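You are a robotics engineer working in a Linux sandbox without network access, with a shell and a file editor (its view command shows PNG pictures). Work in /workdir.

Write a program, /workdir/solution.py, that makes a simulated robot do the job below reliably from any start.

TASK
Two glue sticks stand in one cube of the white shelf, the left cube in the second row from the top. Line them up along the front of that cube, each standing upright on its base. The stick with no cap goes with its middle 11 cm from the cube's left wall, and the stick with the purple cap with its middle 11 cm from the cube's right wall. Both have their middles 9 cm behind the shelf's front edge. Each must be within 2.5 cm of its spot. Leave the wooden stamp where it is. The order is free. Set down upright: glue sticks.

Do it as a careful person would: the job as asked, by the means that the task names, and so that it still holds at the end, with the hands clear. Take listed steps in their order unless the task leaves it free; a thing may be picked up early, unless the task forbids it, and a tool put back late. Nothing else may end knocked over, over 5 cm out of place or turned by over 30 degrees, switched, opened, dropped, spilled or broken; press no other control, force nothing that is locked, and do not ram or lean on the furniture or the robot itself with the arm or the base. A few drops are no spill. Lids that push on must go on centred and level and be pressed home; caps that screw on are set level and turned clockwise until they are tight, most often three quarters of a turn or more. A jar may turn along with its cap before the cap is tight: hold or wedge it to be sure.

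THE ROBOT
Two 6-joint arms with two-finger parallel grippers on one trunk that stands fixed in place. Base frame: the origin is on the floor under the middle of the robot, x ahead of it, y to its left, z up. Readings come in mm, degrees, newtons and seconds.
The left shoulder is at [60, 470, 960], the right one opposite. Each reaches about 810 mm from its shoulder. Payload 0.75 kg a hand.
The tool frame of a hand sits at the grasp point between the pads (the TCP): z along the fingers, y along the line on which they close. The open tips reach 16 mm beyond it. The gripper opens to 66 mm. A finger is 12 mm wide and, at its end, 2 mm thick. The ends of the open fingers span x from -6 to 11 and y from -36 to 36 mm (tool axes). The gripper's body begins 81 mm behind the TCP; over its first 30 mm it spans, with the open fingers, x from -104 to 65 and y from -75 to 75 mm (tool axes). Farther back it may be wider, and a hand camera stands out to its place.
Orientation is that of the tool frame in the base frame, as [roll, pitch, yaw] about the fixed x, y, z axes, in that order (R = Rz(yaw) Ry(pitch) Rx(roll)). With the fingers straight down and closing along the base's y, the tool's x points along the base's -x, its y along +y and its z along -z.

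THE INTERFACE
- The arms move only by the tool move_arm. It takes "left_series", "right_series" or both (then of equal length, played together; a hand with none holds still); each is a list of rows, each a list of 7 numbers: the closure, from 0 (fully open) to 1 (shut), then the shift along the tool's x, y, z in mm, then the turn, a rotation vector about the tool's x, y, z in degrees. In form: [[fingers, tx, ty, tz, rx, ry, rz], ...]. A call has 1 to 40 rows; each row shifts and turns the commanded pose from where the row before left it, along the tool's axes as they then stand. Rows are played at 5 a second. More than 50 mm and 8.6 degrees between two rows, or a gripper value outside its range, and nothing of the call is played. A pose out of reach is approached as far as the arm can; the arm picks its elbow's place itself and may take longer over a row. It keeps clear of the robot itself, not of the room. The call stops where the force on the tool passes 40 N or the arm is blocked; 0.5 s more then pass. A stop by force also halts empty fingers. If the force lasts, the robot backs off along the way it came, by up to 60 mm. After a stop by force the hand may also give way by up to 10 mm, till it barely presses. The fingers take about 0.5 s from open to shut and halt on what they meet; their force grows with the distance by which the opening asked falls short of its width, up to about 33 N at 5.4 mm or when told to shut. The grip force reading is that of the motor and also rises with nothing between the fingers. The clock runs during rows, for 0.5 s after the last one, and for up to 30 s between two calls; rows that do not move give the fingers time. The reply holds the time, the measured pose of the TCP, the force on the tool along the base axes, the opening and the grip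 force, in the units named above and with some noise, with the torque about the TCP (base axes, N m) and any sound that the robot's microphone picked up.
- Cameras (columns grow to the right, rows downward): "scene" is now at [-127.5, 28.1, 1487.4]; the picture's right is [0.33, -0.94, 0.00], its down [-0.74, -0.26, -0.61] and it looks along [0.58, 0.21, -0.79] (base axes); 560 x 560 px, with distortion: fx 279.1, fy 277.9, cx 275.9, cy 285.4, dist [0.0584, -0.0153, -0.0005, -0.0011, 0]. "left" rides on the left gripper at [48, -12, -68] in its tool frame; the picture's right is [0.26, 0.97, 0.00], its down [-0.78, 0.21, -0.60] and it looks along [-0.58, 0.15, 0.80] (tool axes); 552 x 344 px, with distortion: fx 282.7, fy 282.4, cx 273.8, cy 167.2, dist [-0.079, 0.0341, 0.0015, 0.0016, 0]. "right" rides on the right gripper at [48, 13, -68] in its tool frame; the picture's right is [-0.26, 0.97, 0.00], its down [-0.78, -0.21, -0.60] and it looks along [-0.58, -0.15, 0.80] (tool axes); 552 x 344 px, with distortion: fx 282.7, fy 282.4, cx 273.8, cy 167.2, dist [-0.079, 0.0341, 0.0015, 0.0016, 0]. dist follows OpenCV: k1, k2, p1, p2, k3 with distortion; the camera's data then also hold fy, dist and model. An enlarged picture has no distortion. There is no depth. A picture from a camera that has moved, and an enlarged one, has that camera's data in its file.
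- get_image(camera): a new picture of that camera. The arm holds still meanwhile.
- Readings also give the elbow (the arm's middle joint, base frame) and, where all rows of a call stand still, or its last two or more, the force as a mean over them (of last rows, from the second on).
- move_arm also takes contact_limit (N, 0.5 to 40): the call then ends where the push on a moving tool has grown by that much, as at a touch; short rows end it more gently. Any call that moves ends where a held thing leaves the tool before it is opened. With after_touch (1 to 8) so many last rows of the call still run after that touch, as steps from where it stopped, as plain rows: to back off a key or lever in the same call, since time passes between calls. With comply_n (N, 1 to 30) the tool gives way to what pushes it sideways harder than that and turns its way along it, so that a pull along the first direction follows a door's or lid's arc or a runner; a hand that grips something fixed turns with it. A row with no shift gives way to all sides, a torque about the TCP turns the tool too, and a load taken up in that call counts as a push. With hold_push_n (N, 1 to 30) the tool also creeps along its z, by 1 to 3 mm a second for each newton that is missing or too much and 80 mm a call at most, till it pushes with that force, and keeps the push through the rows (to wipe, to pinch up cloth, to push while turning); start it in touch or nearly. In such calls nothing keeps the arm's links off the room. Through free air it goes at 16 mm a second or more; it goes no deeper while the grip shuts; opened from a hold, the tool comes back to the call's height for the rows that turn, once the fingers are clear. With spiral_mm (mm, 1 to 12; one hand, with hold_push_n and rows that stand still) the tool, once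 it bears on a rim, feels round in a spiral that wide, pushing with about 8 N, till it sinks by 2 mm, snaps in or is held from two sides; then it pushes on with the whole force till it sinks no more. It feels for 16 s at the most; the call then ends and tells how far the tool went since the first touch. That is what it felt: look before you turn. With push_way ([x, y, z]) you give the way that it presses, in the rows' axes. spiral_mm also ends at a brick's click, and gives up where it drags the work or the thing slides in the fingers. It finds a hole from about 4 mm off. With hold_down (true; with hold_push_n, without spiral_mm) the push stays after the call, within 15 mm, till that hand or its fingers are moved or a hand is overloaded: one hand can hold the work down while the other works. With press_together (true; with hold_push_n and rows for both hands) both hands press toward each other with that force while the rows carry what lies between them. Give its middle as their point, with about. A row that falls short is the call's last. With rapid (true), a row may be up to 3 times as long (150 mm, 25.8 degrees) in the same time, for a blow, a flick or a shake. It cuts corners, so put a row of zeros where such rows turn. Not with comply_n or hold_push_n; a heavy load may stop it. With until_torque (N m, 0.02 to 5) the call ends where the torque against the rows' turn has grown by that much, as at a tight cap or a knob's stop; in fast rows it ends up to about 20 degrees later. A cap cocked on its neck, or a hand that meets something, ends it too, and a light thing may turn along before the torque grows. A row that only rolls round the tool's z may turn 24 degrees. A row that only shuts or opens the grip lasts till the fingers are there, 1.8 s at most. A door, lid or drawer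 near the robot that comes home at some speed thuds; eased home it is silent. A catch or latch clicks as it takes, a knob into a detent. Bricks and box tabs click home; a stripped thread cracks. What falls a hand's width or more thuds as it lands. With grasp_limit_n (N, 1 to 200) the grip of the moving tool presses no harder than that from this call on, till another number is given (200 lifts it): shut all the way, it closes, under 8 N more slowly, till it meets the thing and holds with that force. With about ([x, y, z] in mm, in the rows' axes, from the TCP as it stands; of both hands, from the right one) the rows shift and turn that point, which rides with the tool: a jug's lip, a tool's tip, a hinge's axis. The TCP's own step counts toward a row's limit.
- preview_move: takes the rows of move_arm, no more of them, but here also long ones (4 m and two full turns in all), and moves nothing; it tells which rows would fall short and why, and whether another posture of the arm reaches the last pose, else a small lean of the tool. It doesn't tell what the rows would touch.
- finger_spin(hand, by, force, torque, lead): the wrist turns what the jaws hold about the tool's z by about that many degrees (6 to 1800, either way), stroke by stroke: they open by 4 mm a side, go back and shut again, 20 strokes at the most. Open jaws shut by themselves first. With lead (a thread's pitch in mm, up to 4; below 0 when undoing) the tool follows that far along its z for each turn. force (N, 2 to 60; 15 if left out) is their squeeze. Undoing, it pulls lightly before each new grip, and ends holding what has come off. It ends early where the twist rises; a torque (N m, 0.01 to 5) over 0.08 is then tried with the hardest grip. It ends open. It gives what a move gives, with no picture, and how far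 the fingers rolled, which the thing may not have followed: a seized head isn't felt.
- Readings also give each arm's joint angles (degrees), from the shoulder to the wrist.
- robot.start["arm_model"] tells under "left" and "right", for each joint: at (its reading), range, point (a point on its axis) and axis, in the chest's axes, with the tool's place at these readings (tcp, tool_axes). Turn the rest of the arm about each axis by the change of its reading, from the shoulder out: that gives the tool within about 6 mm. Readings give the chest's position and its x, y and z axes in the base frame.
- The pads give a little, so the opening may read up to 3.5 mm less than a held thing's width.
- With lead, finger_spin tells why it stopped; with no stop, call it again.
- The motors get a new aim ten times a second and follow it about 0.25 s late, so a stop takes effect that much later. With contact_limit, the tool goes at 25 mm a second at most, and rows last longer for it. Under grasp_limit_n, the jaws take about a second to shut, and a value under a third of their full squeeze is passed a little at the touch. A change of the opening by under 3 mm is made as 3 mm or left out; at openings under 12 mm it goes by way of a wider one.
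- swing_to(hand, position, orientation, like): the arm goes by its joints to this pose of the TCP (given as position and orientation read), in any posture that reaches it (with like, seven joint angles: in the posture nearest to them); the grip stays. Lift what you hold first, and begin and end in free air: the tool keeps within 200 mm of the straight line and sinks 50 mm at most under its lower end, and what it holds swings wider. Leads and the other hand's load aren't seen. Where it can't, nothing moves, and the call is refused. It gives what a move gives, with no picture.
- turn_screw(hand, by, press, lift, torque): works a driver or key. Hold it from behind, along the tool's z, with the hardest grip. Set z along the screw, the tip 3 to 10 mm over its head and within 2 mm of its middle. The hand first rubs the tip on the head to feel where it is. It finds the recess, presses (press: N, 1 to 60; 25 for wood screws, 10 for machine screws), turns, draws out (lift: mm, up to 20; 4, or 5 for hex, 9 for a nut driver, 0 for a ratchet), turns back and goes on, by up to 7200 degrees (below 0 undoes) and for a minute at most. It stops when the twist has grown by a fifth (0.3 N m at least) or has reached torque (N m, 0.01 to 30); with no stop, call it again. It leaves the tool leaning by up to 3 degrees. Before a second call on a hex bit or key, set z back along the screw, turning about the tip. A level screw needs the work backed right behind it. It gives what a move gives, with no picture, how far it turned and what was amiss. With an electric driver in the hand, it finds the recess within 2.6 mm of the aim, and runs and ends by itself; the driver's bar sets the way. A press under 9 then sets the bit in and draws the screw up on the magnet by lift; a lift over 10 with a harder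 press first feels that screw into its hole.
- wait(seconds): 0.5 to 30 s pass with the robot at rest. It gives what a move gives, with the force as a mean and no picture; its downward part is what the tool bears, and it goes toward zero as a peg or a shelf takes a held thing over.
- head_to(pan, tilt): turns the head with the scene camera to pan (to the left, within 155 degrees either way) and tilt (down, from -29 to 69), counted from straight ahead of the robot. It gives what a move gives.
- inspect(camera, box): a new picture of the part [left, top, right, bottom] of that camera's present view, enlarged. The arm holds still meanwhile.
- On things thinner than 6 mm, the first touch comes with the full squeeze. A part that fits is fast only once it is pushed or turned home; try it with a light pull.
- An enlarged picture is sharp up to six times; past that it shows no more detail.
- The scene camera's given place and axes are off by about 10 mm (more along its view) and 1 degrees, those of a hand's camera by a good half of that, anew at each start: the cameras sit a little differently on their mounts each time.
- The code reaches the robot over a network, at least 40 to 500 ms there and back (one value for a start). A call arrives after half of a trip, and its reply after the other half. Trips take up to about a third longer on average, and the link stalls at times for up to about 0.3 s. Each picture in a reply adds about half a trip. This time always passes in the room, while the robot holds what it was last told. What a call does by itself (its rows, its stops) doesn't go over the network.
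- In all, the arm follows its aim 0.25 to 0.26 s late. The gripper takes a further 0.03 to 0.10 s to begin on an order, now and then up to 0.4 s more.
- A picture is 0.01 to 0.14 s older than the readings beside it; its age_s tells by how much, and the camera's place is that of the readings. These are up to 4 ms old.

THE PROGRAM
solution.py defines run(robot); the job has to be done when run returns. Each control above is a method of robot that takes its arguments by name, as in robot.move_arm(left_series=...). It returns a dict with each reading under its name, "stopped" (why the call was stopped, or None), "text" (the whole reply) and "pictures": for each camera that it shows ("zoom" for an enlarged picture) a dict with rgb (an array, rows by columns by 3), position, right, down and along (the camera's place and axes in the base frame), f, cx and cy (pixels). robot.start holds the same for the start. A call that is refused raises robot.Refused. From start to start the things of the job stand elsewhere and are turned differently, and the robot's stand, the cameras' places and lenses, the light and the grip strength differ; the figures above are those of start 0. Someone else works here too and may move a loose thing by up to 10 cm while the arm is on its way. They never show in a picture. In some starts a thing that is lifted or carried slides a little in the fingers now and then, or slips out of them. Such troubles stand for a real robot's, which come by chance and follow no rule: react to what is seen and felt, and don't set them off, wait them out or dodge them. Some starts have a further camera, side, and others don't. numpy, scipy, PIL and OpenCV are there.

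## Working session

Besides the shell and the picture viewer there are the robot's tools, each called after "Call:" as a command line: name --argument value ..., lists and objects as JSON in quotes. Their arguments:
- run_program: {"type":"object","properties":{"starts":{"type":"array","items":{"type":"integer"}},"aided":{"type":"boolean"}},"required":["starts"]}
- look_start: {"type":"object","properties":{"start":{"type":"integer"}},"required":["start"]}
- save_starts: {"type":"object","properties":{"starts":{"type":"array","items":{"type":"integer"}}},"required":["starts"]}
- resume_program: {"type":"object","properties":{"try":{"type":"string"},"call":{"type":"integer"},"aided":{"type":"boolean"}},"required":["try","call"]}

Start 0 reads:
clock: 0.0
left_position: [297.5, 190.0, 931.6]
left_orientation: [179.4, -0.3, -180.0]
left_ft_force: [-0.1, -0.4, -0.6]
left_wrist_torque: [-0.08, 0.01, -0.02]
left_width: 65.9
left_gripper_force: 0.1
left_joint angles: [49.7, 6.7, 0.0, 106.8, -0.1, 67.2, 49.7]
left_elbow: [120.9, 397.9, 1250.9]
right_position: [275.3, -90.6, 1017.7]
right_orientation: [-179.1, -0.6, 179.2]
right_ft_force: [-0.1, 1.0, 0.1]
right_wrist_torque: [0.03, -0.04, -0.03]
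right_width: 65.9
right_gripper_force: 0.0
right_joint angles: [60.4, 16.1, 0.0, 76.7, 0.2, 88.3, 61.1]
right_elbow: [129.1, -348.0, 1232.0]
chest position: [-0.0, -0.1, 960.0]
chest axes: [[1.0, 0.0, 0.0], [0.0, 1.0, 0.0], [0.0, 0.0, 1.0]]
head pan, tilt: [19.5, 52.1]
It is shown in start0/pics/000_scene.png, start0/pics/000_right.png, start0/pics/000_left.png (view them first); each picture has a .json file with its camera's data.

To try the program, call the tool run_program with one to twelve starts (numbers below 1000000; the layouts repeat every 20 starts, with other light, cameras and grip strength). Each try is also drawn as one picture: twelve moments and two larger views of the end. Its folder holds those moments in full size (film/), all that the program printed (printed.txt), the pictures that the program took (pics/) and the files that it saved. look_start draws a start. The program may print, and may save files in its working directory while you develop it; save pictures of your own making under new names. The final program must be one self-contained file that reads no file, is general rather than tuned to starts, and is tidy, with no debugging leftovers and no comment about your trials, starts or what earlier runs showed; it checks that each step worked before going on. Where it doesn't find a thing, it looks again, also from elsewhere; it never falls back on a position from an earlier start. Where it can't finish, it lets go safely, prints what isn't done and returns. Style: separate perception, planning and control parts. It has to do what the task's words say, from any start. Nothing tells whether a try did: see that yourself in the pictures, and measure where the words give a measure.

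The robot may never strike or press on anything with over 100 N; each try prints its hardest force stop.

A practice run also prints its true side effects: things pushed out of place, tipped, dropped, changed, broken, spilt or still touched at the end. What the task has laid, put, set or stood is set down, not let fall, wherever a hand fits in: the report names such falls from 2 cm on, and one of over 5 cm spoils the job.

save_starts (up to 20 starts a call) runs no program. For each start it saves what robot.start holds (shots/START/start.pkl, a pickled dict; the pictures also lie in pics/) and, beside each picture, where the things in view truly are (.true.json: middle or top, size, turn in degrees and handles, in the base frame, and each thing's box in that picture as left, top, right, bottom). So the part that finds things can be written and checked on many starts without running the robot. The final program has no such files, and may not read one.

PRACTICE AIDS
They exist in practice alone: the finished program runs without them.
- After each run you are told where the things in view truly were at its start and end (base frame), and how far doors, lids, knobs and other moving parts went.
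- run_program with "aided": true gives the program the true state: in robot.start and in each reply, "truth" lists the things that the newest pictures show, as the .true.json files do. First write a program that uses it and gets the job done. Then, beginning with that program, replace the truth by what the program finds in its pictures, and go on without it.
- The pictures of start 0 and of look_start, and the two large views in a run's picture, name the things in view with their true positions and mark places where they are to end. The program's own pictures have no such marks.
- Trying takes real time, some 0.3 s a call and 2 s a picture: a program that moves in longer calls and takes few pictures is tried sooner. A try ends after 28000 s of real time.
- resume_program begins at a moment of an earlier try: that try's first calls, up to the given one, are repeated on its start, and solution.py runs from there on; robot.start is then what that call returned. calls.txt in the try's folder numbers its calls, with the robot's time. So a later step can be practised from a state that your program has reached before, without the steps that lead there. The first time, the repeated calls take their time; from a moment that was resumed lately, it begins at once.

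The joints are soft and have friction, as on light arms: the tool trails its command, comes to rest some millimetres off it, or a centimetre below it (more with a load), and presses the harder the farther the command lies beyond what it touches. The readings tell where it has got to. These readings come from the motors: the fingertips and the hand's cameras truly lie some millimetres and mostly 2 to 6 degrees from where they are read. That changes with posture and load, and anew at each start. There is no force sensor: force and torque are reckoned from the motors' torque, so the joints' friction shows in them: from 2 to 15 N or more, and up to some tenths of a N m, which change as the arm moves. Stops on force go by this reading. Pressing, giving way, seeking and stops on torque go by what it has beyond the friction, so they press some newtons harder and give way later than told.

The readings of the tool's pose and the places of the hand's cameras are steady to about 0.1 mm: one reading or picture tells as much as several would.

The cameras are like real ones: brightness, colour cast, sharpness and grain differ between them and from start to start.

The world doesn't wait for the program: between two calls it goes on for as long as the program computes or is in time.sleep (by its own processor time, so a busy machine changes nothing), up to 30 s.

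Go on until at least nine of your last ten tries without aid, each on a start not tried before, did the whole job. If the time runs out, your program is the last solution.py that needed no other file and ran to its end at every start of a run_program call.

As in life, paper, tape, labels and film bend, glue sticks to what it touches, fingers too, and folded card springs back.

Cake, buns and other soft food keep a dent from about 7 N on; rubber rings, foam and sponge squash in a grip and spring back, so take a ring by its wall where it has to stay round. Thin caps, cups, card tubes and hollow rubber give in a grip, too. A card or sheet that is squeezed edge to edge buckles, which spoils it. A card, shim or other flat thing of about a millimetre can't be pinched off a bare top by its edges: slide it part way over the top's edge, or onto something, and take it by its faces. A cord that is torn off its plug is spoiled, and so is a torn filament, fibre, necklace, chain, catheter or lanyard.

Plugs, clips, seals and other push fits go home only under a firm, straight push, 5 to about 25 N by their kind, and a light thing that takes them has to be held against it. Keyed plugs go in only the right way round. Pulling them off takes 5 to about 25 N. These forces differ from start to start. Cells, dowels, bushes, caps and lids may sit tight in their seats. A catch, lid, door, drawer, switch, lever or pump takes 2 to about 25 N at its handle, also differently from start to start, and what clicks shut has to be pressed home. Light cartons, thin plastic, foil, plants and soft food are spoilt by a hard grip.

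```bash
cd /workdir; ls -laR . | head -50; cat start0/pics/*.json; nproc; free -g; python3 -V
```

```text
.:
total 16
drwxr-xr-x  4 agent agent 4096 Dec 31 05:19 .
drwxr-xr-x 22 root  root  4096 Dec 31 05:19 ..
drwxr-xr-x  2 agent agent 4096 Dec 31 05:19 pics
drwxr-xr-x  3 agent agent 4096 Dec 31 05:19 start0

./pics:
total 8
drwxr-xr-x 2 agent agent 4096 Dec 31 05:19 .
drwxr-xr-x 4 agent agent 4096 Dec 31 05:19 ..

./start0:
total 12
drwxr-xr-x 3 agent agent 4096 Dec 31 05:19 .
drwxr-xr-x 4 agent agent 4096 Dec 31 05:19 ..
drwxr-xr-x 2 agent agent 4096 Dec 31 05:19 pics

./start0/pics:
total 916
drwxr-xr-x 2 agent agent   4096 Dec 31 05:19 .
drwxr-xr-x 3 agent agent   4096 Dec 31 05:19 ..
-rw-r--r-- 1 agent agent    272 Jan  1  1970 000_left.json
-rw-r--r-- 1 agent agent 255538 Jan  1  1970 000_left.png
-rw-r--r-- 1 agent agent    274 Jan  1  1970 000_right.json
-rw-r--r-- 1 agent agent 229737 Jan  1  1970 000_right.png
-rw-r--r-- 1 agent agent    276 Jan  1  1970 000_scene.json
-rw-r--r-- 1 agent agent 423438 Jan  1  1970 000_scene.png
{"position": [251.4, 177.1, 1000.5], "right": [-0.2558, 0.9667, 0.0104], "down": [0.7789, 0.1998, 0.5945], "along": [0.5726, 0.1602, -0.804], "f": 282.7, "cx": 273.8, "cy": 167.2, "fy": 282.4, "dist": [-0.079, 0.0341, 0.0015, 0.0016, 0], "model": "radial", "age_s": 0.043}{"position": [228.1, -75.8, 1086.4], "right": [0.2696, 0.9628, -0.018], "down": [0.7792, -0.2071, 0.5916], "along": [0.5658, -0.1735, -0.8061], "f": 282.7, "cx": 273.8, "cy": 167.2, "fy": 282.4, "dist": [-0.079, 0.0341, 0.0015, 0.0016, 0], "model": "radial", "age_s": 0.024}{"position": [-127.5, 28.1, 1487.4], "right": [0.3343, -0.9425, 0.0], "down": [-0.7436, -0.2637, -0.6145], "along": [0.5791, 0.2054, -0.7889], "f": 279.1, "cx": 275.9, "cy": 285.4, "fy": 277.9, "dist":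 [0.0584, -0.0153, -0.0005, -0.0011, 0], "model": "radial", "age_s": 0.041}2
               total        used        free      shared  buff/cache   available
Mem:               3           0           3           0           0           3
Swap:              0           0           0
Python 3.13.15
```

View /workdir/start0/pics/000_scene.png

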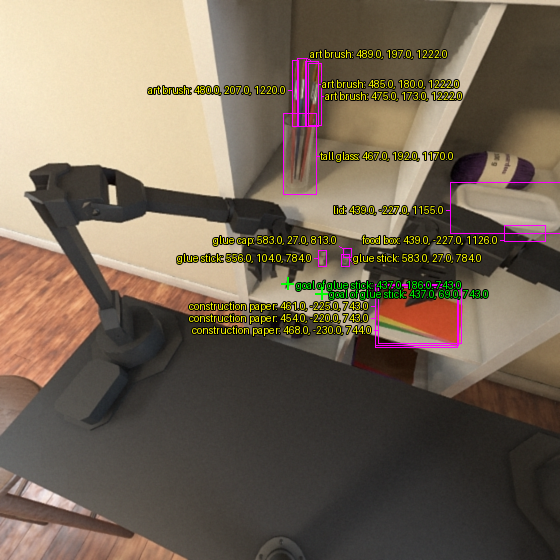

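View /workdir/start0/pics/000_right.png

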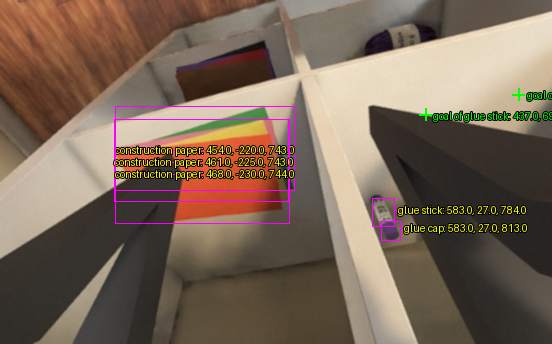

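View /workdir/start0/pics/000_left.png

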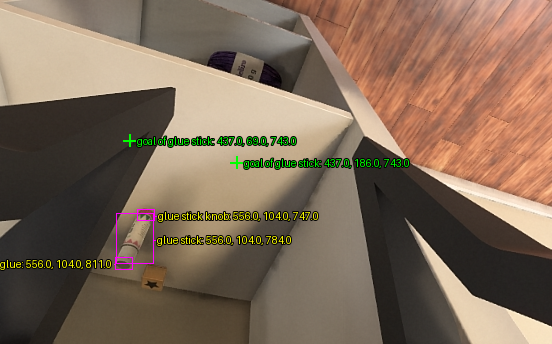

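Call:
save_starts --starts '[0,1,2,3,4,5,6,7,8,9,10,11,12,13,14,15,16,17,18,19]'

```text
shots/0: start.pkl, pics/000_scene.true.json, pics/000_right.true.json, pics/000_left.true.json
shots/1: start.pkl, pics/000_scene.true.json, pics/000_right.true.json, pics/000_left.true.json
shots/2: start.pkl, pics/000_scene.true.json, pics/000_right.true.json, pics/000_left.true.json, pics/000_side.true.json
shots/3: start.pkl, pics/000_scene.true.json, pics/000_right.true.json, pics/000_left.true.json, pics/000_side.true.json
shots/4: start.pkl, pics/000_scene.true.json, pics/000_right.true.json, pics/000_left.true.json
shots/5: start.pkl, pics/000_scene.true.json, pics/000_right.true.json, pics/000_left.true.json
shots/6: start.pkl, pics/000_scene.true.json, pics/000_right.true.json, pics/000_left.true.json, pics/000_side.true.json
shots/7: start.pkl, pics/000_scene.true.json, pics/000_right.true.json, pics/000_left.true.json
shots/8: start.pkl, pics/000_scene.true.json, pics/000_right.true.json, pics/000_left.true.json
shots/9: start.pkl, pics/000_scene.true.json, pics/000_right.true.json, pics/000_left.true.json
shots/10: start.pkl, pics/000_scene.true.json, pics/000_right.true.json, pics/000_left.true.json, pics/000_side.true.json
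shots/11: start.pkl, pics/000_scene.true.json, pics/000_right.true.json, pics/000_left.true.json
shots/12: start.pkl, pics/000_scene.true.json, pics/000_right.true.json, pics/000_left.true.json
shots/13: start.pkl, pics/000_scene.true.json, pics/000_right.true.json, pics/000_left.true.json, pics/000_side.true.json
shots/14: start.pkl, pics/000_scene.true.json, pics/000_right.true.json, pics/000_left.true.json, pics/000_side.true.json
shots/15: start.pkl, pics/000_scene.true.json, pics/000_right.true.json, pics/000_left.true.json, pics/000_side.true.json
shots/16: start.pkl, pics/000_scene.true.json, pics/000_right.true.json, pics/000_left.true.json
shots/17: start.pkl, pics/000_scene.true.json, pics/000_right.true.json, pics/000_left.true.json, pics/000_side.true.json
shots/18: start.pkl, pics/000_scene.true.json, pics/000_right.true.json, pics/000_left.true.json, pics/000_side.true.json
shots/19: start.pkl, pics/000_scene.true.json, pics/000_right.true.json, pics/000_left.true.json
```

```bash
cd /workdir; ls shots/2/pics; cat shots/0/pics/*.true.json; python3 -c "
import pickle
s=pickle.load(open('shots/0/start.pkl','rb'))
for k,v in s.items():
    if k=='pictures':
        for c,p in v.items(): print(c,{a:(b if a!='rgb' else b.shape) for a,b in p.items()})
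    else: print(k,repr(v))
"; pip list 2>/dev/null
```

```text
000_left.json
000_left.png
000_left.true.json
000_right.json
000_right.png
000_right.true.json
000_scene.json
000_scene.png
000_scene.true.json
000_side.json
000_side.png
000_side.true.json
{"time_s": 0.0, "things": [{"name": "glue stick", "centre": [556.0, 104.0, 784.0], "size": [19.0, 19.0, 66.0], "yaw": -10.0, "tilt": 0, "foot_top_z": [751.0, 817.0], "box": [116, 213, 153, 263]}, {"name": "second left craft shelf cube", "top": [539.0, 128.0, 743.0], "size": [333.0, 374.0], "yaw": -90.0}, {"name": "glue stick", "centre": [583.0, 27.0, 784.0], "size": [19.0, 19.0, 66.0], "yaw": -90.0, "tilt": 0, "foot_top_z": [751.0, 817.0]}, {"name": "food box", "centre": [439.0, -227.0, 1126.0], "size": [162.0, 90.0, 61.0], "yaw": -90.0, "tilt": 0, "foot_top_z": [1095.0, 1156.0]}, {"name": "lid", "centre": [439.0, -227.0, 1155.0], "size": [170.0, 98.0, 17.0], "yaw": -90.0, "tilt": 0, "foot_top_z": [1146.0, 1163.0]}, {"name": "tall glass", "centre": [467.0, 192.0, 1170.0], "size": [64.0, 62.0, 150.0], "yaw": -84.0, "tilt": 0, "foot_top_z": [1095.0, 1245.0]}, {"name": "glue", "centre": [556.0, 104.0, 811.0], "moves": "slides", "axis": [0.0, 0.0, 1.0], "now": 8.0, "shut_open": [0.0, 20.0], "box": [115, 257, 132, 269]}, {"name": "glue stick knob", "centre": [556.0, 104.0, 747.0], "handles": [[556.0, 104.0, 747.0]], "moves": "turns", "axis": [0.0, 0.0, 1.0], "pivot": [556.0, 104.0, 743.0], "now": 720.0, "shut_open": [0.0, 1800.0], "box": [137, 209, 154, 220]}, {"name": "glue cap", "centre": [583.0, 27.0, 813.0], "size": [20.0, 21.0, 21.0], "yaw": -90.0, "tilt": 0, "foot_top_z": [802.0, 823.0]}, {"name": "art brush", "centre": [475.0, 173.0, 1222.0], "size": [225.0, 9.0, 10.0], "yaw": -67.0, "tilt": 84, "foot_top_z": [1109.0, 1334.0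]}, {"name": "art brush", "centre": [480.0, 207.0, 1220.0], "size": [225.0, 9.0, 10.0], "yaw": 11.0, "tilt": 95, "foot_top_z": [1108.0, 1332.0]}, {"name": "art brush", "centre": [485.0, 180.0, 1222.0], "size": [225.0, 9.0, 10.0], "yaw": -35.0, "tilt": 87, "foot_top_z": [1109.0, 1334.0]}, {"name": "construction paper", "centre": [454.0, -220.0, 743.0], "corners": [[536.0, -331.0, 743.0], [524.0, -102.0, 743.0], [372.0, -110.0, 743.0], [384.0, -338.0, 743.0]], "top_z": 743.0, "own_corners": [[372.0, -110.0, 743.0], [384.0, -338.0, 743.0], [536.0, -331.0, 743.0], [524.0, -102.0, 743.0]], "lies_open": 1.0}, {"name": "art brush", "centre": [489.0, 197.0, 1222.0], "size": [225.0, 9.0, 10.0], "yaw": 13.0, "tilt": 90, "foot_top_z": [1109.0, 1334.0]}, {"name": "construction paper", "centre": [461.0, -225.0, 743.0], "corners": [[545.0, -116.0, 743.0], [393.0, -105.0, 743.0], [377.0, -334.0, 743.0], [529.0, -344.0, 743.0]], "top_z": 744.0, "own_corners": [[393.0, -105.0, 743.0], [377.0, -334.0, 743.0], [529.0, -344.0, 743.0], [545.0, -116.0, 743.0]], "lies_open": 1.0}, {"name": "construction paper", "centre": [468.0, -230.0, 744.0], "corners": [[546.0, -343.0, 744.0], [542.0, -114.0, 744.0], [390.0, -117.0, 744.0], [394.0, -346.0, 744.0]], "top_z": 744.0, "own_corners": [[390.0, -117.0, 744.0], [394.0, -346.0, 744.0], [546.0, -343.0, 744.0], [542.0, -114.0, 744.0]], "lies_open": 1.0}]}{"time_s": 0.0, "things": [{"name": "glue stick", "centre": [556.0, 104.0, 784.0], "size": [19.0, 19.0, 66.0], "yaw": -10.0, "tilt": 0, "foot_top_z": [751.0, 817.0]}, {"name": "second left craft shelf cube", "top": [539.0, 128.0, 743.0], "size": [333.0, 374.0], "yaw": -90.0}, {"name": "glue stick", "centre": [583.0, 27.0, 784.0], "size": [19.0, 19.0, 66.0], "yaw": -90.0, "tilt": 0, "foot_top_z": [751.0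, 817.0], "box": [372, 198, 394, 226]}, {"name": "food box", "centre": [439.0, -227.0, 1126.0], "size": [162.0, 90.0, 61.0], "yaw": -90.0, "tilt": 0, "foot_top_z": [1095.0, 1156.0]}, {"name": "lid", "centre": [439.0, -227.0, 1155.0], "size": [170.0, 98.0, 17.0], "yaw": -90.0, "tilt": 0, "foot_top_z": [1146.0, 1163.0]}, {"name": "tall glass", "centre": [467.0, 192.0, 1170.0], "size": [64.0, 62.0, 150.0], "yaw": -84.0, "tilt": 0, "foot_top_z": [1095.0, 1245.0]}, {"name": "glue", "centre": [556.0, 104.0, 811.0], "moves": "slides", "axis": [0.0, 0.0, 1.0], "now": 8.0, "shut_open": [0.0, 20.0]}, {"name": "glue stick knob", "centre": [556.0, 104.0, 747.0], "handles": [[556.0, 104.0, 747.0]], "moves": "turns", "axis": [0.0, 0.0, 1.0], "pivot": [556.0, 104.0, 743.0], "now": 720.0, "shut_open": [0.0, 1800.0]}, {"name": "glue cap", "centre": [583.0, 27.0, 813.0], "size": [20.0, 21.0, 21.0], "yaw": -90.0, "tilt": 0, "foot_top_z": [802.0, 823.0], "box": [381, 221, 400, 240]}, {"name": "art brush", "centre": [475.0, 173.0, 1222.0], "size": [225.0, 9.0, 10.0], "yaw": -67.0, "tilt": 84, "foot_top_z": [1109.0, 1334.0]}, {"name": "art brush", "centre": [480.0, 207.0, 1220.0], "size": [225.0, 9.0, 10.0], "yaw": 11.0, "tilt": 95, "foot_top_z": [1108.0, 1332.0]}, {"name": "art brush", "centre": [485.0, 180.0, 1222.0], "size": [225.0, 9.0, 10.0], "yaw": -35.0, "tilt": 87, "foot_top_z": [1109.0, 1334.0]}, {"name": "construction paper", "centre": [454.0, -220.0, 743.0], "corners": [[536.0, -331.0, 743.0], [524.0, -102.0, 743.0], [372.0, -110.0, 743.0], [384.0, -338.0, 743.0]], "top_z": 743.0, "own_corners": [[372.0, -110.0, 743.0], [384.0, -338.0, 743.0], [536.0, -331.0, 743.0], [524.0, -102.0, 743.0]], "lies_open": 1.0, "box": [115, 106, 294, 190]}, {"name": "art brush", "centre": [489.0, 197.0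, 1222.0], "size": [225.0, 9.0, 10.0], "yaw": 13.0, "tilt": 90, "foot_top_z": [1109.0, 1334.0]}, {"name": "construction paper", "centre": [461.0, -225.0, 743.0], "corners": [[545.0, -116.0, 743.0], [393.0, -105.0, 743.0], [377.0, -334.0, 743.0], [529.0, -344.0, 743.0]], "top_z": 744.0, "own_corners": [[393.0, -105.0, 743.0], [377.0, -334.0, 743.0], [529.0, -344.0, 743.0], [545.0, -116.0, 743.0]], "lies_open": 1.0, "box": [114, 119, 288, 201]}, {"name": "construction paper", "centre": [468.0, -230.0, 744.0], "corners": [[546.0, -343.0, 744.0], [542.0, -114.0, 744.0], [390.0, -117.0, 744.0], [394.0, -346.0, 744.0]], "top_z": 744.0, "own_corners": [[390.0, -117.0, 744.0], [394.0, -346.0, 744.0], [546.0, -343.0, 744.0], [542.0, -114.0, 744.0]], "lies_open": 1.0, "box": [115, 119, 289, 223]}]}{"time_s": 0.0, "things": [{"name": "glue stick", "centre": [556.0, 104.0, 784.0], "size": [19.0, 19.0, 66.0], "yaw": -10.0, "tilt": 0, "foot_top_z": [751.0, 817.0], "box": [318, 250, 326, 266]}, {"name": "second left craft shelf cube", "top": [539.0, 128.0, 743.0], "size": [333.0, 374.0], "yaw": -90.0}, {"name": "glue stick", "centre": [583.0, 27.0, 784.0], "size": [19.0, 19.0, 66.0], "yaw": -90.0, "tilt": 0, "foot_top_z": [751.0, 817.0], "box": [341, 254, 349, 266]}, {"name": "food box", "centre": [439.0, -227.0, 1126.0], "size": [162.0, 90.0, 61.0], "yaw": -90.0, "tilt": 0, "foot_top_z": [1095.0, 1156.0], "box": [504, 225, 545, 241]}, {"name": "lid", "centre": [439.0, -227.0, 1155.0], "size": [170.0, 98.0, 17.0], "yaw": -90.0, "tilt": 0, "foot_top_z": [1146.0, 1163.0], "box": [450, 182, 562, 233]}, {"name": "tall glass", "centre": [467.0, 192.0, 1170.0], "size": [64.0, 62.0, 150.0], "yaw": -84.0, "tilt": 0, "foot_top_z": [1095.0, 1245.0], "box": [283, 113, 316, 194]}, {"name": "glue",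 "centre": [556.0, 104.0, 811.0], "moves": "slides", "axis": [0.0, 0.0, 1.0], "now": 8.0, "shut_open": [0.0, 20.0]}, {"name": "glue stick knob", "centre": [556.0, 104.0, 747.0], "handles": [[556.0, 104.0, 747.0]], "moves": "turns", "axis": [0.0, 0.0, 1.0], "pivot": [556.0, 104.0, 743.0], "now": 720.0, "shut_open": [0.0, 1800.0]}, {"name": "glue cap", "centre": [583.0, 27.0, 813.0], "size": [20.0, 21.0, 21.0], "yaw": -90.0, "tilt": 0, "foot_top_z": [802.0, 823.0], "box": [343, 248, 351, 257]}, {"name": "art brush", "centre": [475.0, 173.0, 1222.0], "size": [225.0, 9.0, 10.0], "yaw": -67.0, "tilt": 84, "foot_top_z": [1109.0, 1334.0], "box": [308, 63, 321, 125]}, {"name": "art brush", "centre": [480.0, 207.0, 1220.0], "size": [225.0, 9.0, 10.0], "yaw": 11.0, "tilt": 95, "foot_top_z": [1108.0, 1332.0], "box": [292, 60, 298, 126]}, {"name": "art brush", "centre": [485.0, 180.0, 1222.0], "size": [225.0, 9.0, 10.0], "yaw": -35.0, "tilt": 87, "foot_top_z": [1109.0, 1334.0], "box": [305, 61, 318, 126]}, {"name": "construction paper", "centre": [454.0, -220.0, 743.0], "corners": [[536.0, -331.0, 743.0], [524.0, -102.0, 743.0], [372.0, -110.0, 743.0], [384.0, -338.0, 743.0]], "top_z": 743.0, "own_corners": [[372.0, -110.0, 743.0], [384.0, -338.0, 743.0], [536.0, -331.0, 743.0], [524.0, -102.0, 743.0]], "lies_open": 1.0, "box": [375, 287, 458, 345]}, {"name": "art brush", "centre": [489.0, 197.0, 1222.0], "size": [225.0, 9.0, 10.0], "yaw": 13.0, "tilt": 90, "foot_top_z": [1109.0, 1334.0], "box": [297, 58, 306, 126]}, {"name": "construction paper", "centre": [461.0, -225.0, 743.0], "corners": [[545.0, -116.0, 743.0], [393.0, -105.0, 743.0], [377.0, -334.0, 743.0], [529.0, -344.0, 743.0]], "top_z": 744.0, "own_corners": [[393.0, -105.0, 743.0], [377.0, -334.0, 743.0], [529.0, -344.0,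 743.0], [545.0, -116.0, 743.0]], "lies_open": 1.0, "box": [375, 284, 457, 347]}, {"name": "construction paper", "centre": [468.0, -230.0, 744.0], "corners": [[546.0, -343.0, 744.0], [542.0, -114.0, 744.0], [390.0, -117.0, 744.0], [394.0, -346.0, 744.0]], "top_z": 744.0, "own_corners": [[390.0, -117.0, 744.0], [394.0, -346.0, 744.0], [546.0, -343.0, 744.0], [542.0, -114.0, 744.0]], "lies_open": 1.0, "box": [378, 285, 461, 343]}]}stopped None
text 'clock: 0.0\nleft_position: [297.5, 190.0, 931.6]\nleft_orientation: [179.4, -0.3, -180.0]\nleft_ft_force: [-0.1, -0.4, -0.6]\nleft_wrist_torque: [-0.08, 0.01, -0.02]\nleft_width: 65.9\nleft_gripper_force: 0.1\nleft_joint angles: [49.7, 6.7, 0.0, 106.8, -0.1, 67.2, 49.7]\nleft_elbow: [120.9, 397.9, 1250.9]\nright_position: [275.3, -90.6, 1017.7]\nright_orientation: [-179.1, -0.6, 179.2]\nright_ft_force: [-0.1, 1.0, 0.1]\nright_wrist_torque: [0.03, -0.04, -0.03]\nright_width: 65.9\nright_gripper_force: 0.0\nright_joint angles: [60.4, 16.1, 0.0, 76.7, 0.2, 88.3, 61.1]\nright_elbow: [129.1, -348.0, 1232.0]\nchest position: [-0.0, -0.1, 960.0]\nchest axes: [[1.0, 0.0, 0.0], [0.0, 1.0, 0.0], [0.0, 0.0, 1.0]]\nhead pan, tilt: [19.5, 52.1]'
clock 0.0
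left_position [297.5, 190.0, 931.6]
left_orientation [179.4, -0.3, -180.0]
left_ft_force [-0.1, -0.4, -0.6]
left_wrist_torque [-0.08, 0.01, -0.02]
left_width 65.9
left_gripper_force 0.1
left_joint angles [49.7, 6.7, 0.0, 106.8, -0.1, 67.2, 49.7]
left_elbow [120.9, 397.9, 1250.9]
right_position [275.3, -90.6, 1017.7]
right_orientation [-179.1, -0.6, 179.2]
right_ft_force [-0.1, 1.0, 0.1]
right_wrist_torque [0.03, -0.04, -0.03]
right_width 65.9
right_gripper_force 0.0
right_joint angles [60.4, 16.1, 0.0, 76.7, 0.2, 88.3, 61.1]
right_elbow [129.1, -348.0, 1232.0]
chest position [-0.0, -0.1, 960.0]
chest axes [[1.0, 0.0, 0.0], [0.0, 1.0, 0.0], [0.0, 0.0, 1.0]]
head pan, tilt [19.5, 52.1]
scene {'position': array([-127.5,   28.1, 1487.4]), 'right': array([ 0.3343, -0.9425,  0.    ]), 'down': array([-0.7436, -0.2637, -0.6145]), 'along': array([ 0.5791,  0.2054, -0.7889]), 'f': 279.1, 'cx': 275.9, 'cy': 285.4, 'fy': 277.9, 'dist': array([ 0.0584, -0.0153, -0.0005, -0.0011,  0.    ]), 'model': 'radial', 'age_s': 0.041, 'rgb': (560, 560, 3)}
right {'position': array([ 228.1,  -75.8, 1086.4]), 'right': array([ 0.2696,  0.9628, -0.018 ]), 'down': array([ 0.7792, -0.2071,  0.5916]), 'along': array([ 0.5658, -0.1735, -0.8061]), 'f': 282.7, 'cx': 273.8, 'cy': 167.2, 'fy': 282.4, 'dist': array([-0.079 ,  0.0341,  0.0015,  0.0016,  0.    ]), 'model': 'radial', 'age_s': 0.024, 'rgb': (344, 552, 3)}
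left {'position': array([ 251.4,  177.1, 1000.5]), 'right': array([-0.2558,  0.9667,  0.0104]), 'down': array([0.7789, 0.1998, 0.5945]), 'along': array([ 0.5726,  0.1602, -0.804 ]), 'f': 282.7, 'cx': 273.8, 'cy': 167.2, 'fy': 282.4, 'dist': array([-0.079 ,  0.0341,  0.0015,  0.0016,  0.    ]), 'model': 'radial', 'age_s': 0.043, 'rgb': (344, 552, 3)}
arm_model {'left': {'at': [49.73, 6.74, 0.0, 106.76, -0.09, 67.16, 49.74], 'range': [[-175.0, 175.0], [-104.0, 70.0], [0.0, 0.0], [2.0, 178.0], [-175.0, 175.0], [-105.0, 126.0], [-175.0, 175.0]], 'point': [[60.0, 470.0, -48.1], [60.0, 470.0, 0.0], [60.0, 470.0, 0.0], [121.0, 398.0, 290.9], [239.6, 258.1, 211.2], [298.8, 188.1, 171.3], [298.2, 189.1, 66.6]], 'axis': [[0.0, 0.0, -1.0], [0.763, 0.6464, 0.0], [0.0, 0.0, 0.0], [0.763, 0.6464, 0.0], [-0.5929, 0.6997, 0.3987], [0.7634, 0.646, 0.0014], [0.0063, -0.0097, 0.9999]], 'slides': [False, False, False, False, False, False, False], 'tcp': [297.7, 190.0, -28.4], 'tool_axes': [[-1.0, -0.0005, 0.0055], [-0.0005, 1.0, 0.0097], [-0.0055, 0.0097, -0.9999]]}, 'right': {'at': [60.37, 16.09, 0.0, 76.68, 0.16, 88.34, 61.11], 'range': [[-175.0, 175.0], [-104.0, 70.0], [0.0, 0.0], [2.0, 178.0], [-175.0, 175.0], [-105.0, 126.0], [-175.0, 175.0]], 'point': [[60.0, -470.0, -48.0], [60.0, -470.0, 0.0], [60.0, -470.0, 0.0], [129.4, -348.0, 271.8], [228.1, -174.4, 262.1], [277.5, -87.5, 257.3], [276.3, -89.2, 152.6]], 'axis': [[0.0, 0.0, 1.0], [-0.8693, 0.4944, 0.0], [0.0, 0.0, 0.0], [-0.8693, 0.4944, 0.0], [0.4938, 0.8682, -0.0482], [-0.8692, 0.4945, 0.0027], [-0.0119, -0.0154, -0.9998]], 'slides': [False, False, False, False, False, False, False], 'tcp': [275.2, -90.6, 57.6], 'tool_axes': [[-0.9998, 0.0138, 0.0109], [0.0137, 0.9998, -0.0156], [-0.0111, -0.0154, -0.9998]]}}
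```

```bash
cd /workdir; python3 -c "
import pickle,json,glob
import numpy as np
for i in range(20):
    s=pickle.load(open(f'shots/{i}/start.pkl','rb'))
    t=json.load(open(f'shots/{i}/pics/000_scene.true.json'))['things']
    print(i,'L',s['left_position'],s['left_orientation'],'R',s['right_position'],s['right_orientation'],s['head pan, tilt'],s['chest position'], s['pictures']['scene']['position'], s['pictures']['scene']['f'], s['pictures']['left']['f'],s['pictures'].get('side',{}).get('position'))
    for o in t:
        if any(k in o['name'] for k in ['glue','stamp','cube']): print('    ',{k:v for k,v in o.items() if k in('name','centre','top','size','yaw','now')})
    print('    ',sorted(set(o['name'] for o in t)))
"
python3 -c "
import cv2,scipy,numpy;print(cv2.__version__,scipy.__version__,numpy.__version__)
import importlib
for m in ['torch','sklearn','matplotlib','skimage','mujoco','numba']:
    print(m, importlib.util.find_spec(m) is not None)
"
python3 -c "
from PIL import Image
for name,ids in (('a',range(0,9)),('b',range(9,18))):
    W=Image.new('RGB',(560*3,560*3))
    for k,i in enumerate(ids):
        W.paste(Image.open(f'/workdir/shots/{i}/pics/000_scene.png'),(560*(k%3),560*(k//3)))
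    W.save(f'/workdir/pics/scene_{name}.png')
"
```

```text
0 L [297.5, 190.0, 931.6] [179.4, -0.3, -180.0] R [275.3, -90.6, 1017.7] [-179.1, -0.6, 179.2] [19.5, 52.1] [-0.0, -0.1, 960.0] [-127.5   28.1 1487.4] 279.1 282.7 None
     {'name': 'glue stick', 'centre': [556.0, 104.0, 784.0], 'size': [19.0, 19.0, 66.0], 'yaw': -10.0}
     {'name': 'second left craft shelf cube', 'top': [539.0, 128.0, 743.0], 'size': [333.0, 374.0], 'yaw': -90.0}
     {'name': 'glue stick', 'centre': [583.0, 27.0, 784.0], 'size': [19.0, 19.0, 66.0], 'yaw': -90.0}
     {'name': 'glue', 'centre': [556.0, 104.0, 811.0], 'now': 8.0}
     {'name': 'glue stick knob', 'centre': [556.0, 104.0, 747.0], 'now': 720.0}
     {'name': 'glue cap', 'centre': [583.0, 27.0, 813.0], 'size': [20.0, 21.0, 21.0], 'yaw': -90.0}
     ['art brush', 'construction paper', 'food box', 'glue', 'glue cap', 'glue stick', 'glue stick knob', 'lid', 'second left craft shelf cube', 'tall glass']
4.12.0 1.16.1 2.3.5
torch False
sklearn False
matplotlib False
skimage False
mujoco True
numba FalseTraceback (most recent call last):
  File "<string>", line 7, in <module>
    print(i,'L',s['left_position'],s['left_orientation'],'R',s['right_position'],s['right_orientation'],s['head pan, tilt'],s['chest position'], s['pictures']['scene']['position'], s['pictures']['scene']['f'], s['pictures']['left']['f'],s['pictures'].get('side',{}).get('position'))
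                                                                                                        ~^^^^^^^^^^^^^^^^^^
KeyError: 'head pan, tilt'
```

View /workdir/pics/scene_a.png

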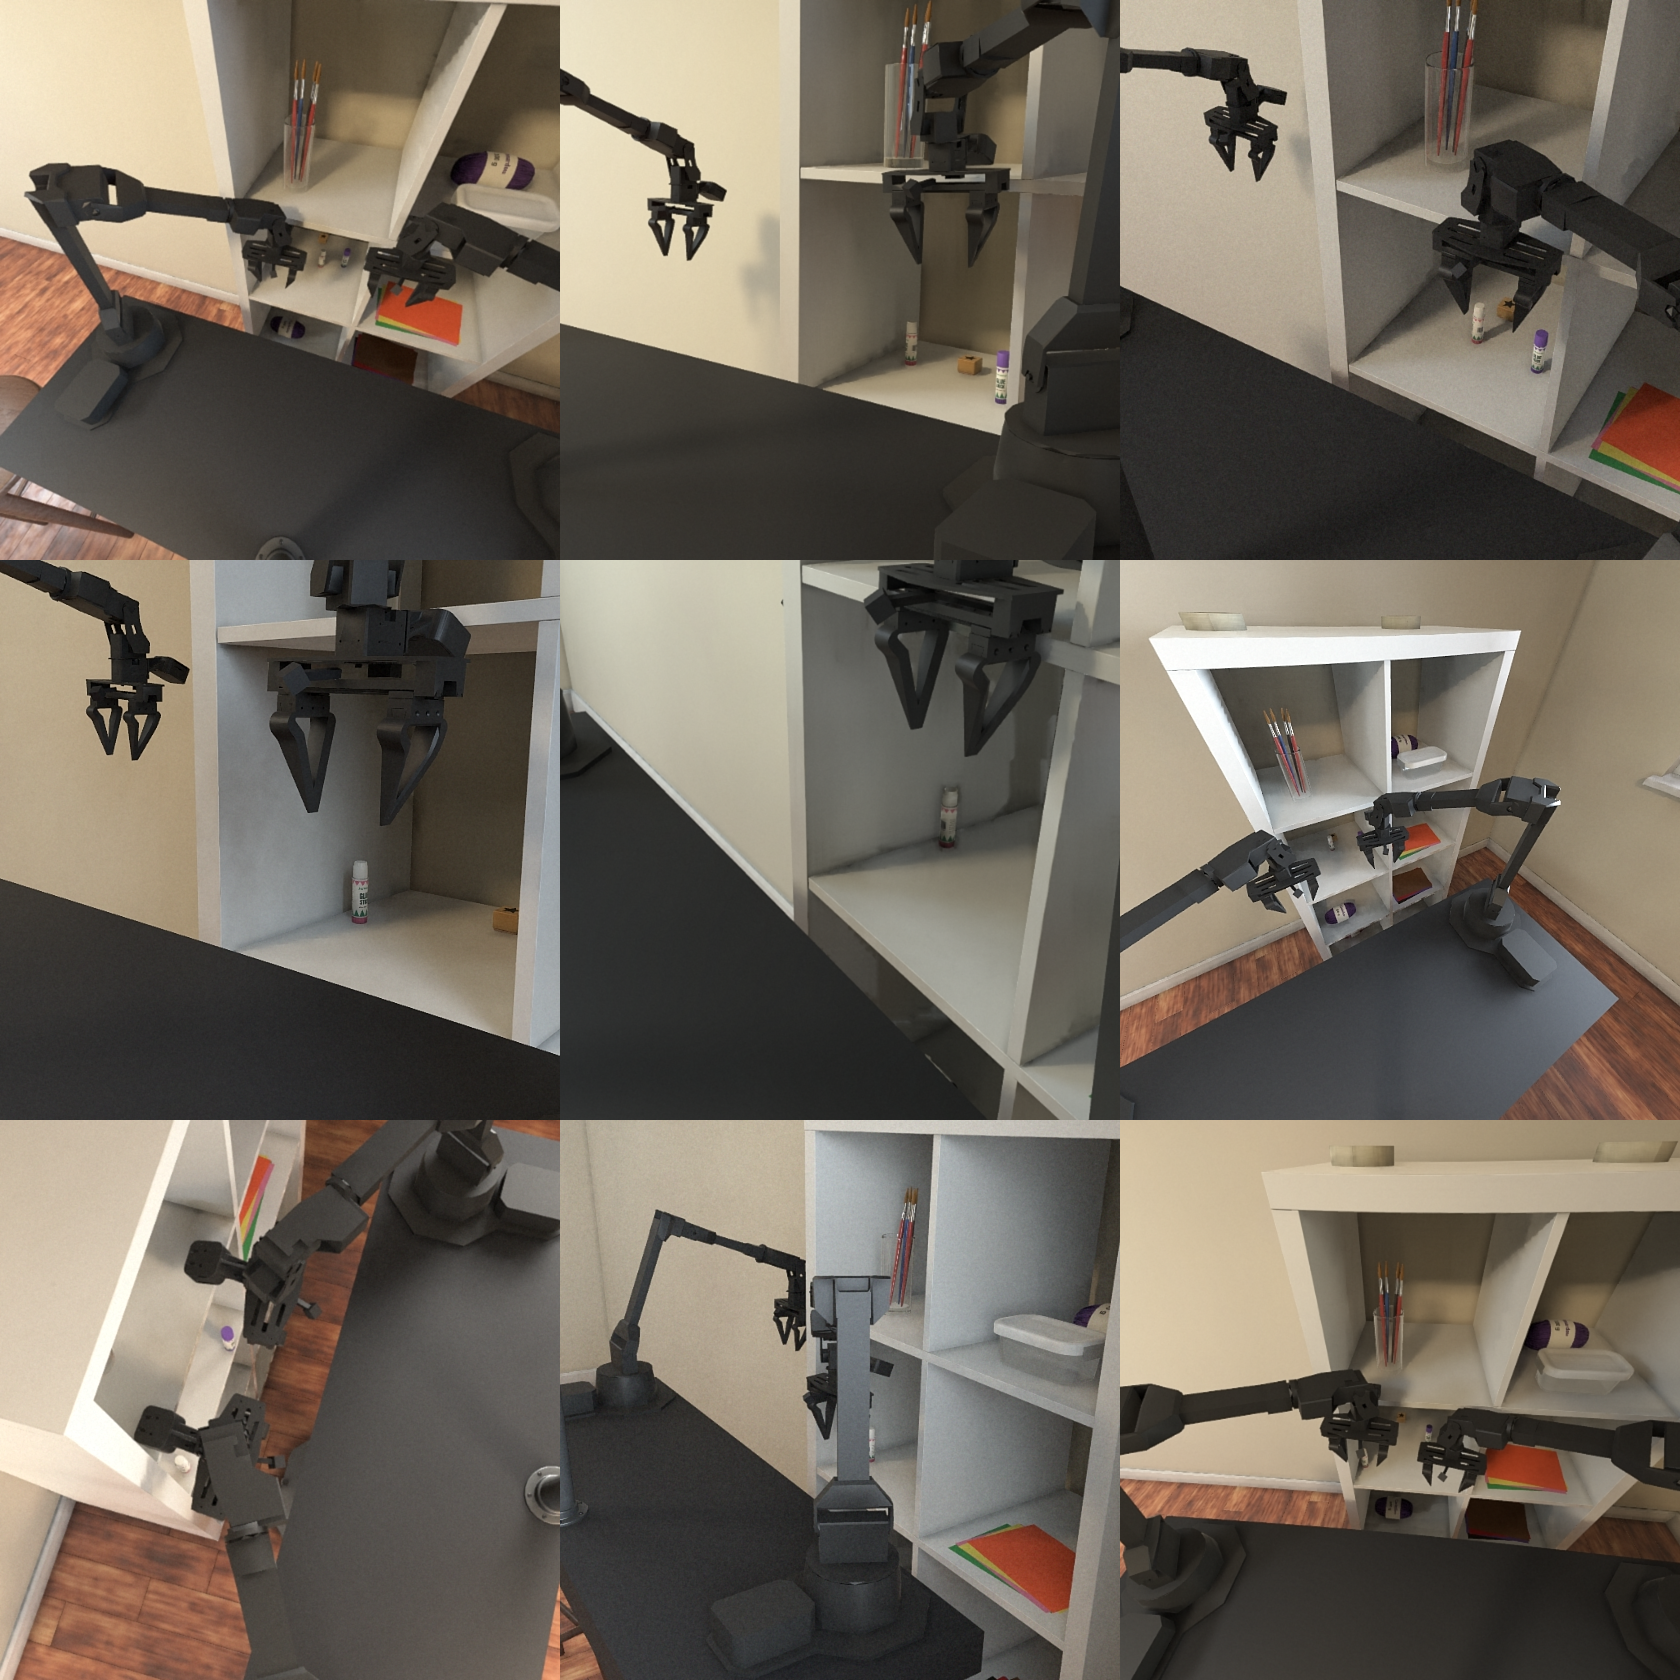

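```bash
cd /workdir; python3 -c "
import pickle,json,glob
import numpy as np
for i in range(20):
    s=pickle.load(open(f'shots/{i}/start.pkl','rb'))
    t=json.load(open(f'shots/{i}/pics/000_scene.true.json'))['things']
    print(i,'L',s['left_position'],s['left_orientation'],'R',s['right_position'],s.get('head pan, tilt'),s['chest position'], s['pictures']['scene']['position'], s['pictures']['scene']['f'], s['pictures']['left']['f'],s['pictures']['left']['rgb'].shape,s['pictures'].get('side',{}).get('position'))
    print('     ',end='')
    for o in t:
        if o['name'] in('glue stick knob','glue cap') or 'stamp' in o['name'] or 'cube' in o['name']: print(o['name'][-6:],o.get('centre',o.get('top')),o.get('size'),o.get('yaw'),o.get('now'),end=' | ')
        if o['name']=='glue stick': print(o['size'],end=' ')
    print()
"
python3 -c "
from PIL import Image
for name,ids in (('a',range(0,12)),):
    W=Image.new('RGB',(560*3,420*4))
    for k,i in enumerate(ids):
        W.paste(Image.open(f'/workdir/shots/{i}/pics/000_left.png'),(560*(k%3),420*(k//3)))
    W.save(f'/workdir/pics/left_{name}.png')
"
```

```text
0 L [297.5, 190.0, 931.6] [179.4, -0.3, -180.0] R [275.3, -90.6, 1017.7] [19.5, 52.1] [-0.0, -0.1, 960.0] [-127.5   28.1 1487.4] 279.1 282.7 (344, 552, 3) None
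     [19.0, 19.0, 66.0] f cube [539.0, 128.0, 743.0] [333.0, 374.0] -90.0 None | [19.0, 19.0, 66.0] k knob [556.0, 104.0, 747.0] None None 720.0 | ue cap [583.0, 27.0, 813.0] [20.0, 21.0, 21.0] -90.0 None | 
1 L [499.2, 469.2, 907.8] [179.9, -0.7, -180.0] R [265.7, -232.9, 1009.6] None [-0.2, 0.0, 960.1] [-549.  -640.6 1149.6] 755.7 282.7 (344, 552, 3) None
     [19.0, 19.0, 66.0] f cube [539.0, -122.0, 743.0] [333.0, 374.0] -90.0 None | [19.0, 19.0, 66.0] ue cap [505.0, -223.0, 813.0] [20.0, 21.0, 21.0] -90.0 None | k knob [505.0, -223.0, 747.0] None None -0.0 |  stamp [605.0, -123.0, 756.0] [32.0, 32.0, 27.0] -90.0 None | 
2 L [499.1, 468.9, 908.8] [-180.0, -0.6, 180.0] R [230.7, -173.5, 1029.0] None [-0.0, -0.0, 960.1] [-423.3 -464.9 1629.2] 755.7 282.7 (344, 552, 3) [-1020.8  -880.6  2158.5]
     [19.0, 19.0, 66.0] f cube [489.0, -73.0, 743.0] [333.0, 374.0] -90.0 None | [19.0, 19.0, 66.0] ue cap [450.0, -173.0, 813.0] [20.0, 21.0, 21.0] -90.0 None | k knob [450.0, -173.0, 747.0] None None -0.0 | k knob [462.0, -57.0, 747.0] None None 720.0 | 
3 L [499.4, 469.1, 948.6] [179.9, -0.7, 179.9] R [236.8, -167.7, 952.8] None [0.2, 0.0, 960.2] [-203.4 -486.4 1027. ] 755.7 282.7 (344, 552, 3) [-729.3 -964.4 1293.9]
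     [19.0, 19.0, 66.0] f cube [539.0, -73.0, 743.0] [333.0, 374.0] -90.0 None | [19.0, 19.0, 66.0] ue cap [539.0, -204.0, 813.0] [20.0, 21.0, 21.0] -90.0 None | k knob [539.0, -204.0, 747.0] None None -0.0 | 
4 L [499.1, 468.5, 906.6] [-180.0, -0.8, -180.0] R [263.7, -114.7, 1027.9] None [0.0, -0.0, 960.0] [ -69.6 -528.2 1227.1] 755.7 282.7 (344, 552, 3) None
     [19.0, 19.0, 66.0] f cube [489.0, -23.0, 743.0] [333.0, 374.0] -90.0 None | [19.0, 19.0, 66.0] ue cap [489.0, -164.0, 813.0] [20.0, 21.0, 21.0] -90.0 None | k knob [489.0, -164.0, 747.0] None None -0.0 | k knob [487.0, 123.0, 747.0] None None 720.0 |  stamp [589.0, -64.0, 756.0] [32.0, 32.0, 27.0] -90.0 None | 
5 L [290.0, 2.3, 975.8] [179.2, -0.3, 179.9] R [327.2, -261.2, 958.3] [-28.1, 43.3] [0.1, 0.2, 959.9] [-124.4  -44.  1501. ] 235.4 282.7 (344, 552, 3) None
     [19.0, 19.0, 66.0] f cube [639.0, -173.0, 743.0] [333.0, 374.0] -90.0 None | [19.0, 19.0, 66.0] ue cap [639.0, -298.0, 813.0] [20.0, 21.0, 21.0] -90.0 None | k knob [639.0, -298.0, 747.0] None None -0.0 | k knob [677.0, -172.0, 747.0] None None 720.0 | 
6 L [261.9, 120.3, 1028.3] [179.5, -0.4, 179.8] R [267.7, -110.2, 1027.7] None [-0.2, -0.1, 960.0] [ 164.5  242.  2001.5] 755.7 282.7 (344, 552, 3) [-193.1 -810.7 1500.6]
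     [19.0, 19.0, 66.0] f cube [539.0, -23.0, 743.0] [333.0, 374.0] -90.0 None | [19.0, 19.0, 66.0] ue cap [357.0, -123.0, 813.0] [20.0, 21.0, 21.0] -90.0 None | k knob [357.0, -123.0, 747.0] None None -0.0 | k knob [368.0, 104.0, 747.0] None None 720.0 |  stamp [457.0, -23.0, 756.0] [32.0, 32.0, 27.0] -90.0 None | 
7 L [498.8, 468.9, 914.3] [180.0, -0.8, -179.9] R [255.0, -137.5, 919.6] None [-0.1, -0.0, 959.9] [ -415.5 -1173.5  1453.9] 755.7 282.7 (344, 552, 3) None
     [19.0, 19.0, 66.0] f cube [539.0, -72.0, 743.0] [333.0, 374.0] -90.0 None | [19.0, 19.0, 66.0] ue cap [504.0, -173.0, 813.0] [20.0, 21.0, 21.0] -90.0 None | k knob [504.0, -173.0, 747.0] None None -0.0 |  stamp [604.0, -73.0, 756.0] [32.0, 32.0, 27.0] -90.0 None | 
8 L [259.0, 131.6, 1005.2] [179.4, -0.2, 179.9] R [281.5, -60.5, 897.9] [6.5, 43.4] [0.2, 0.1, 959.9] [-114.    10.6 1501. ] 276.4 282.7 (344, 552, 3) None
     [19.0, 19.0, 66.0] f cube [539.0, 27.0, 743.0] [333.0, 374.0] -90.0 None | [19.0, 19.0, 66.0] ue cap [539.0, -29.0, 813.0] [20.0, 21.0, 21.0] -90.0 None | k knob [539.0, -29.0, 747.0] None None -0.0 | k knob [421.0, 172.0, 747.0] None None 720.0 | 
9 L [443.5, 727.6, 915.7] [-179.5, -1.0, 179.7] R [311.1, -166.1, 1028.5] None [0.1, 0.2, 959.9] [-107.6 -389.8 1495. ] 687.1 282.7 (344, 552, 3) None
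     [19.0, 19.0, 66.0] f cube [539.0, -73.0, 743.0] [333.0, 374.0] -90.0 None | [19.0, 19.0, 66.0] ue cap [505.0, -173.0, 813.0] [20.0, 21.0, 21.0] -90.0 None | k knob [505.0, -173.0, 747.0] None None -0.0 | k knob [372.0, 39.0, 747.0] None None 720.0 |  stamp [605.0, -73.0, 756.0] [32.0, 32.0, 27.0] -90.0 None | 
10 L [498.9, 471.0, 906.6] [-179.9, -0.8, 180.0] R [291.3, -201.7, 1025.7] None [0.1, -0.0, 960.1] [-262.2 -459.7 1064. ] 748.8 282.7 (344, 552, 3) [-761.9 -839.6 1558.8]
     [19.0, 19.0, 66.0] f cube [539.0, -123.0, 743.0] [333.0, 374.0] -90.0 None | [19.0, 19.0, 66.0] ue cap [489.0, -223.0, 813.0] [20.0, 21.0, 21.0] -90.0 None | k knob [489.0, -223.0, 747.0] None None -0.0 |  stamp [589.0, -123.0, 756.0] [32.0, 32.0, 27.0] -90.0 None | 
11 L [242.6, 158.8, 946.8] [179.5, -0.4, -180.0] R [297.1, -470.9, 912.0] None [-0.2, 0.0, 960.1] [-476.4  641.6 1127.5] 755.7 282.7 (344, 552, 3) None
     [19.0, 19.0, 66.0] f cube [539.0, 128.0, 743.0] [333.0, 374.0] -90.0 None | [19.0, 19.0, 66.0] ue cap [576.0, 27.0, 813.0] [20.0, 21.0, 21.0] -90.0 None | k knob [576.0, 27.0, 747.0] None None -0.0 | k knob [621.0, 120.0, 747.0] None None 720.0 | 
12 L [499.1, 469.2, 907.7] [180.0, -0.7, -179.9] R [225.2, -183.1, 994.4] None [0.0, 0.0, 960.1] [ -42.  -515.8 1852.4] 755.7 282.7 (344, 552, 3) None
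     [19.0, 19.0, 66.0] f cube [539.0, -73.0, 743.0] [333.0, 374.0] -90.0 None | [19.0, 19.0, 66.0] ue cap [498.0, -173.0, 813.0] [20.0, 21.0, 21.0] -90.0 None | k knob [460.0, -109.0, 747.0] None None 720.0 | k knob [498.0, -173.0, 747.0] None None -0.0 | 
13 L [320.9, 721.7, 1012.1] [-180.0, 0.0, 179.9] R [276.0, -86.5, 1027.2] None [0.1, 0.1, 960.0] [ -98.2 -410.1 1253. ] 713.2 282.7 (344, 552, 3) [-530.3 -954.6 1534.7]
     [19.0, 19.0, 66.0] f cube [539.0, 27.0, 743.0] [333.0, 374.0] -90.0 None | [19.0, 19.0, 66.0] ue cap [539.0, -25.0, 813.0] [20.0, 21.0, 21.0] -90.0 None | k knob [539.0, -25.0, 747.0] None None -0.0 | k knob [424.0, 159.0, 747.0] None None 720.0 | 
14 L [499.3, 469.4, 951.6] [180.0, -0.8, -179.9] R [222.3, -186.4, 959.2] None [-0.0, -0.1, 960.0] [  54.3 -629.3 1370.3] 755.7 282.7 (344, 552, 3) [ -243.9 -1201.8  1752.2]
     [19.0, 19.0, 66.0] f cube [539.0, -122.0, 743.0] [333.0, 374.0] -90.0 None | [19.0, 19.0, 66.0] ue cap [367.0, -223.0, 813.0] [20.0, 21.0, 21.0] -90.0 None | k knob [367.0, -223.0, 747.0] None None -0.0 |  stamp [467.0, -123.0, 756.0] [32.0, 32.0, 27.0] -90.0 None | k knob [472.0, 2.0, 747.0] None None 720.0 | 
15 L [498.9, 469.4, 903.6] [179.9, -0.7, 180.0] R [245.1, -153.1, 1025.4] None [0.1, 0.0, 960.2] [-118.4 -452.  1361. ] 755.7 282.7 (344, 552, 3) [-554.8 -921.5 1750.4]
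     [19.0, 19.0, 66.0] f cube [489.0, -73.0, 743.0] [333.0, 374.0] -90.0 None | [19.0, 19.0, 66.0] ue cap [489.0, -135.0, 813.0] [20.0, 21.0, 21.0] -90.0 None | k knob [489.0, -135.0, 747.0] None None -0.0 | k knob [346.0, 85.0, 747.0] None None 720.0 | 
16 L [359.1, 675.2, 1001.5] [179.9, -0.1, 180.0] R [235.0, -170.2, 954.9] None [-0.2, 0.0, 960.1] [  35.6 -423.9 1475.2] 755.7 282.7 (344, 552, 3) None
     f cube [589.0, -73.0, 743.0] [333.0, 374.0] -90.0 None | [19.0, 19.0, 66.0] ue cap [404.0, -173.0, 813.0] [20.0, 21.0, 21.0] -90.0 None | k knob [404.0, -173.0, 747.0] None None -0.0 |  stamp [504.0, -73.0, 756.0] [32.0, 32.0, 27.0] -90.0 None | 
17 L [284.1, 47.1, 897.7] [179.3, -0.2, 179.6] R [248.8, -149.3, 924.4] None [0.1, -0.2, 959.9] [-165.  -488.1 1121.6] 755.7 282.7 (344, 552, 3) [-750.  -881.  1379.6]
     [19.0, 19.0, 66.0] f cube [539.0, -72.0, 743.0] [333.0, 374.0] -90.0 None | [19.0, 19.0, 66.0] ue cap [502.0, -173.0, 813.0] [20.0, 21.0, 21.0] -90.0 None | k knob [502.0, -173.0, 747.0] None None -0.0 | k knob [519.0, -100.0, 747.0] None None 720.0 |  stamp [602.0, -73.0, 756.0] [32.0, 32.0, 27.0] -90.0 None | 
18 L [282.7, 53.0, 897.8] [179.2, -0.3, 179.6] R [301.3, -183.0, 1026.5] None [0.2, 0.2, 960.0] [-169.  -516.9 1048.1] 755.7 282.7 (344, 552, 3) [-754.2 -935.8 1264.5]
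     [19.0, 19.0, 66.0] f cube [539.0, -73.0, 743.0] [333.0, 374.0] -90.0 None | [19.0, 19.0, 66.0] k knob [533.0, -34.0, 747.0] None None 720.0 | ue cap [602.0, -173.0, 813.0] [20.0, 21.0, 21.0] -90.0 None | 
19 L [499.3, 469.2, 908.8] [179.9, -0.5, 179.9] R [250.5, -142.9, 1028.7] [-16.4, 53.5] [-0.2, -0.1, 960.0] [-127.7  -23.3 1485.5] 216.1 282.7 (344, 552, 3) None
     [19.0, 19.0, 66.0] f cube [489.0, -23.0, 743.0] [333.0, 374.0] -90.0 None | [19.0, 19.0, 66.0] ue cap [447.0, -123.0, 813.0] [20.0, 21.0, 21.0] -90.0 None | k knob [447.0, -123.0, 747.0] None None -0.0 | 
```

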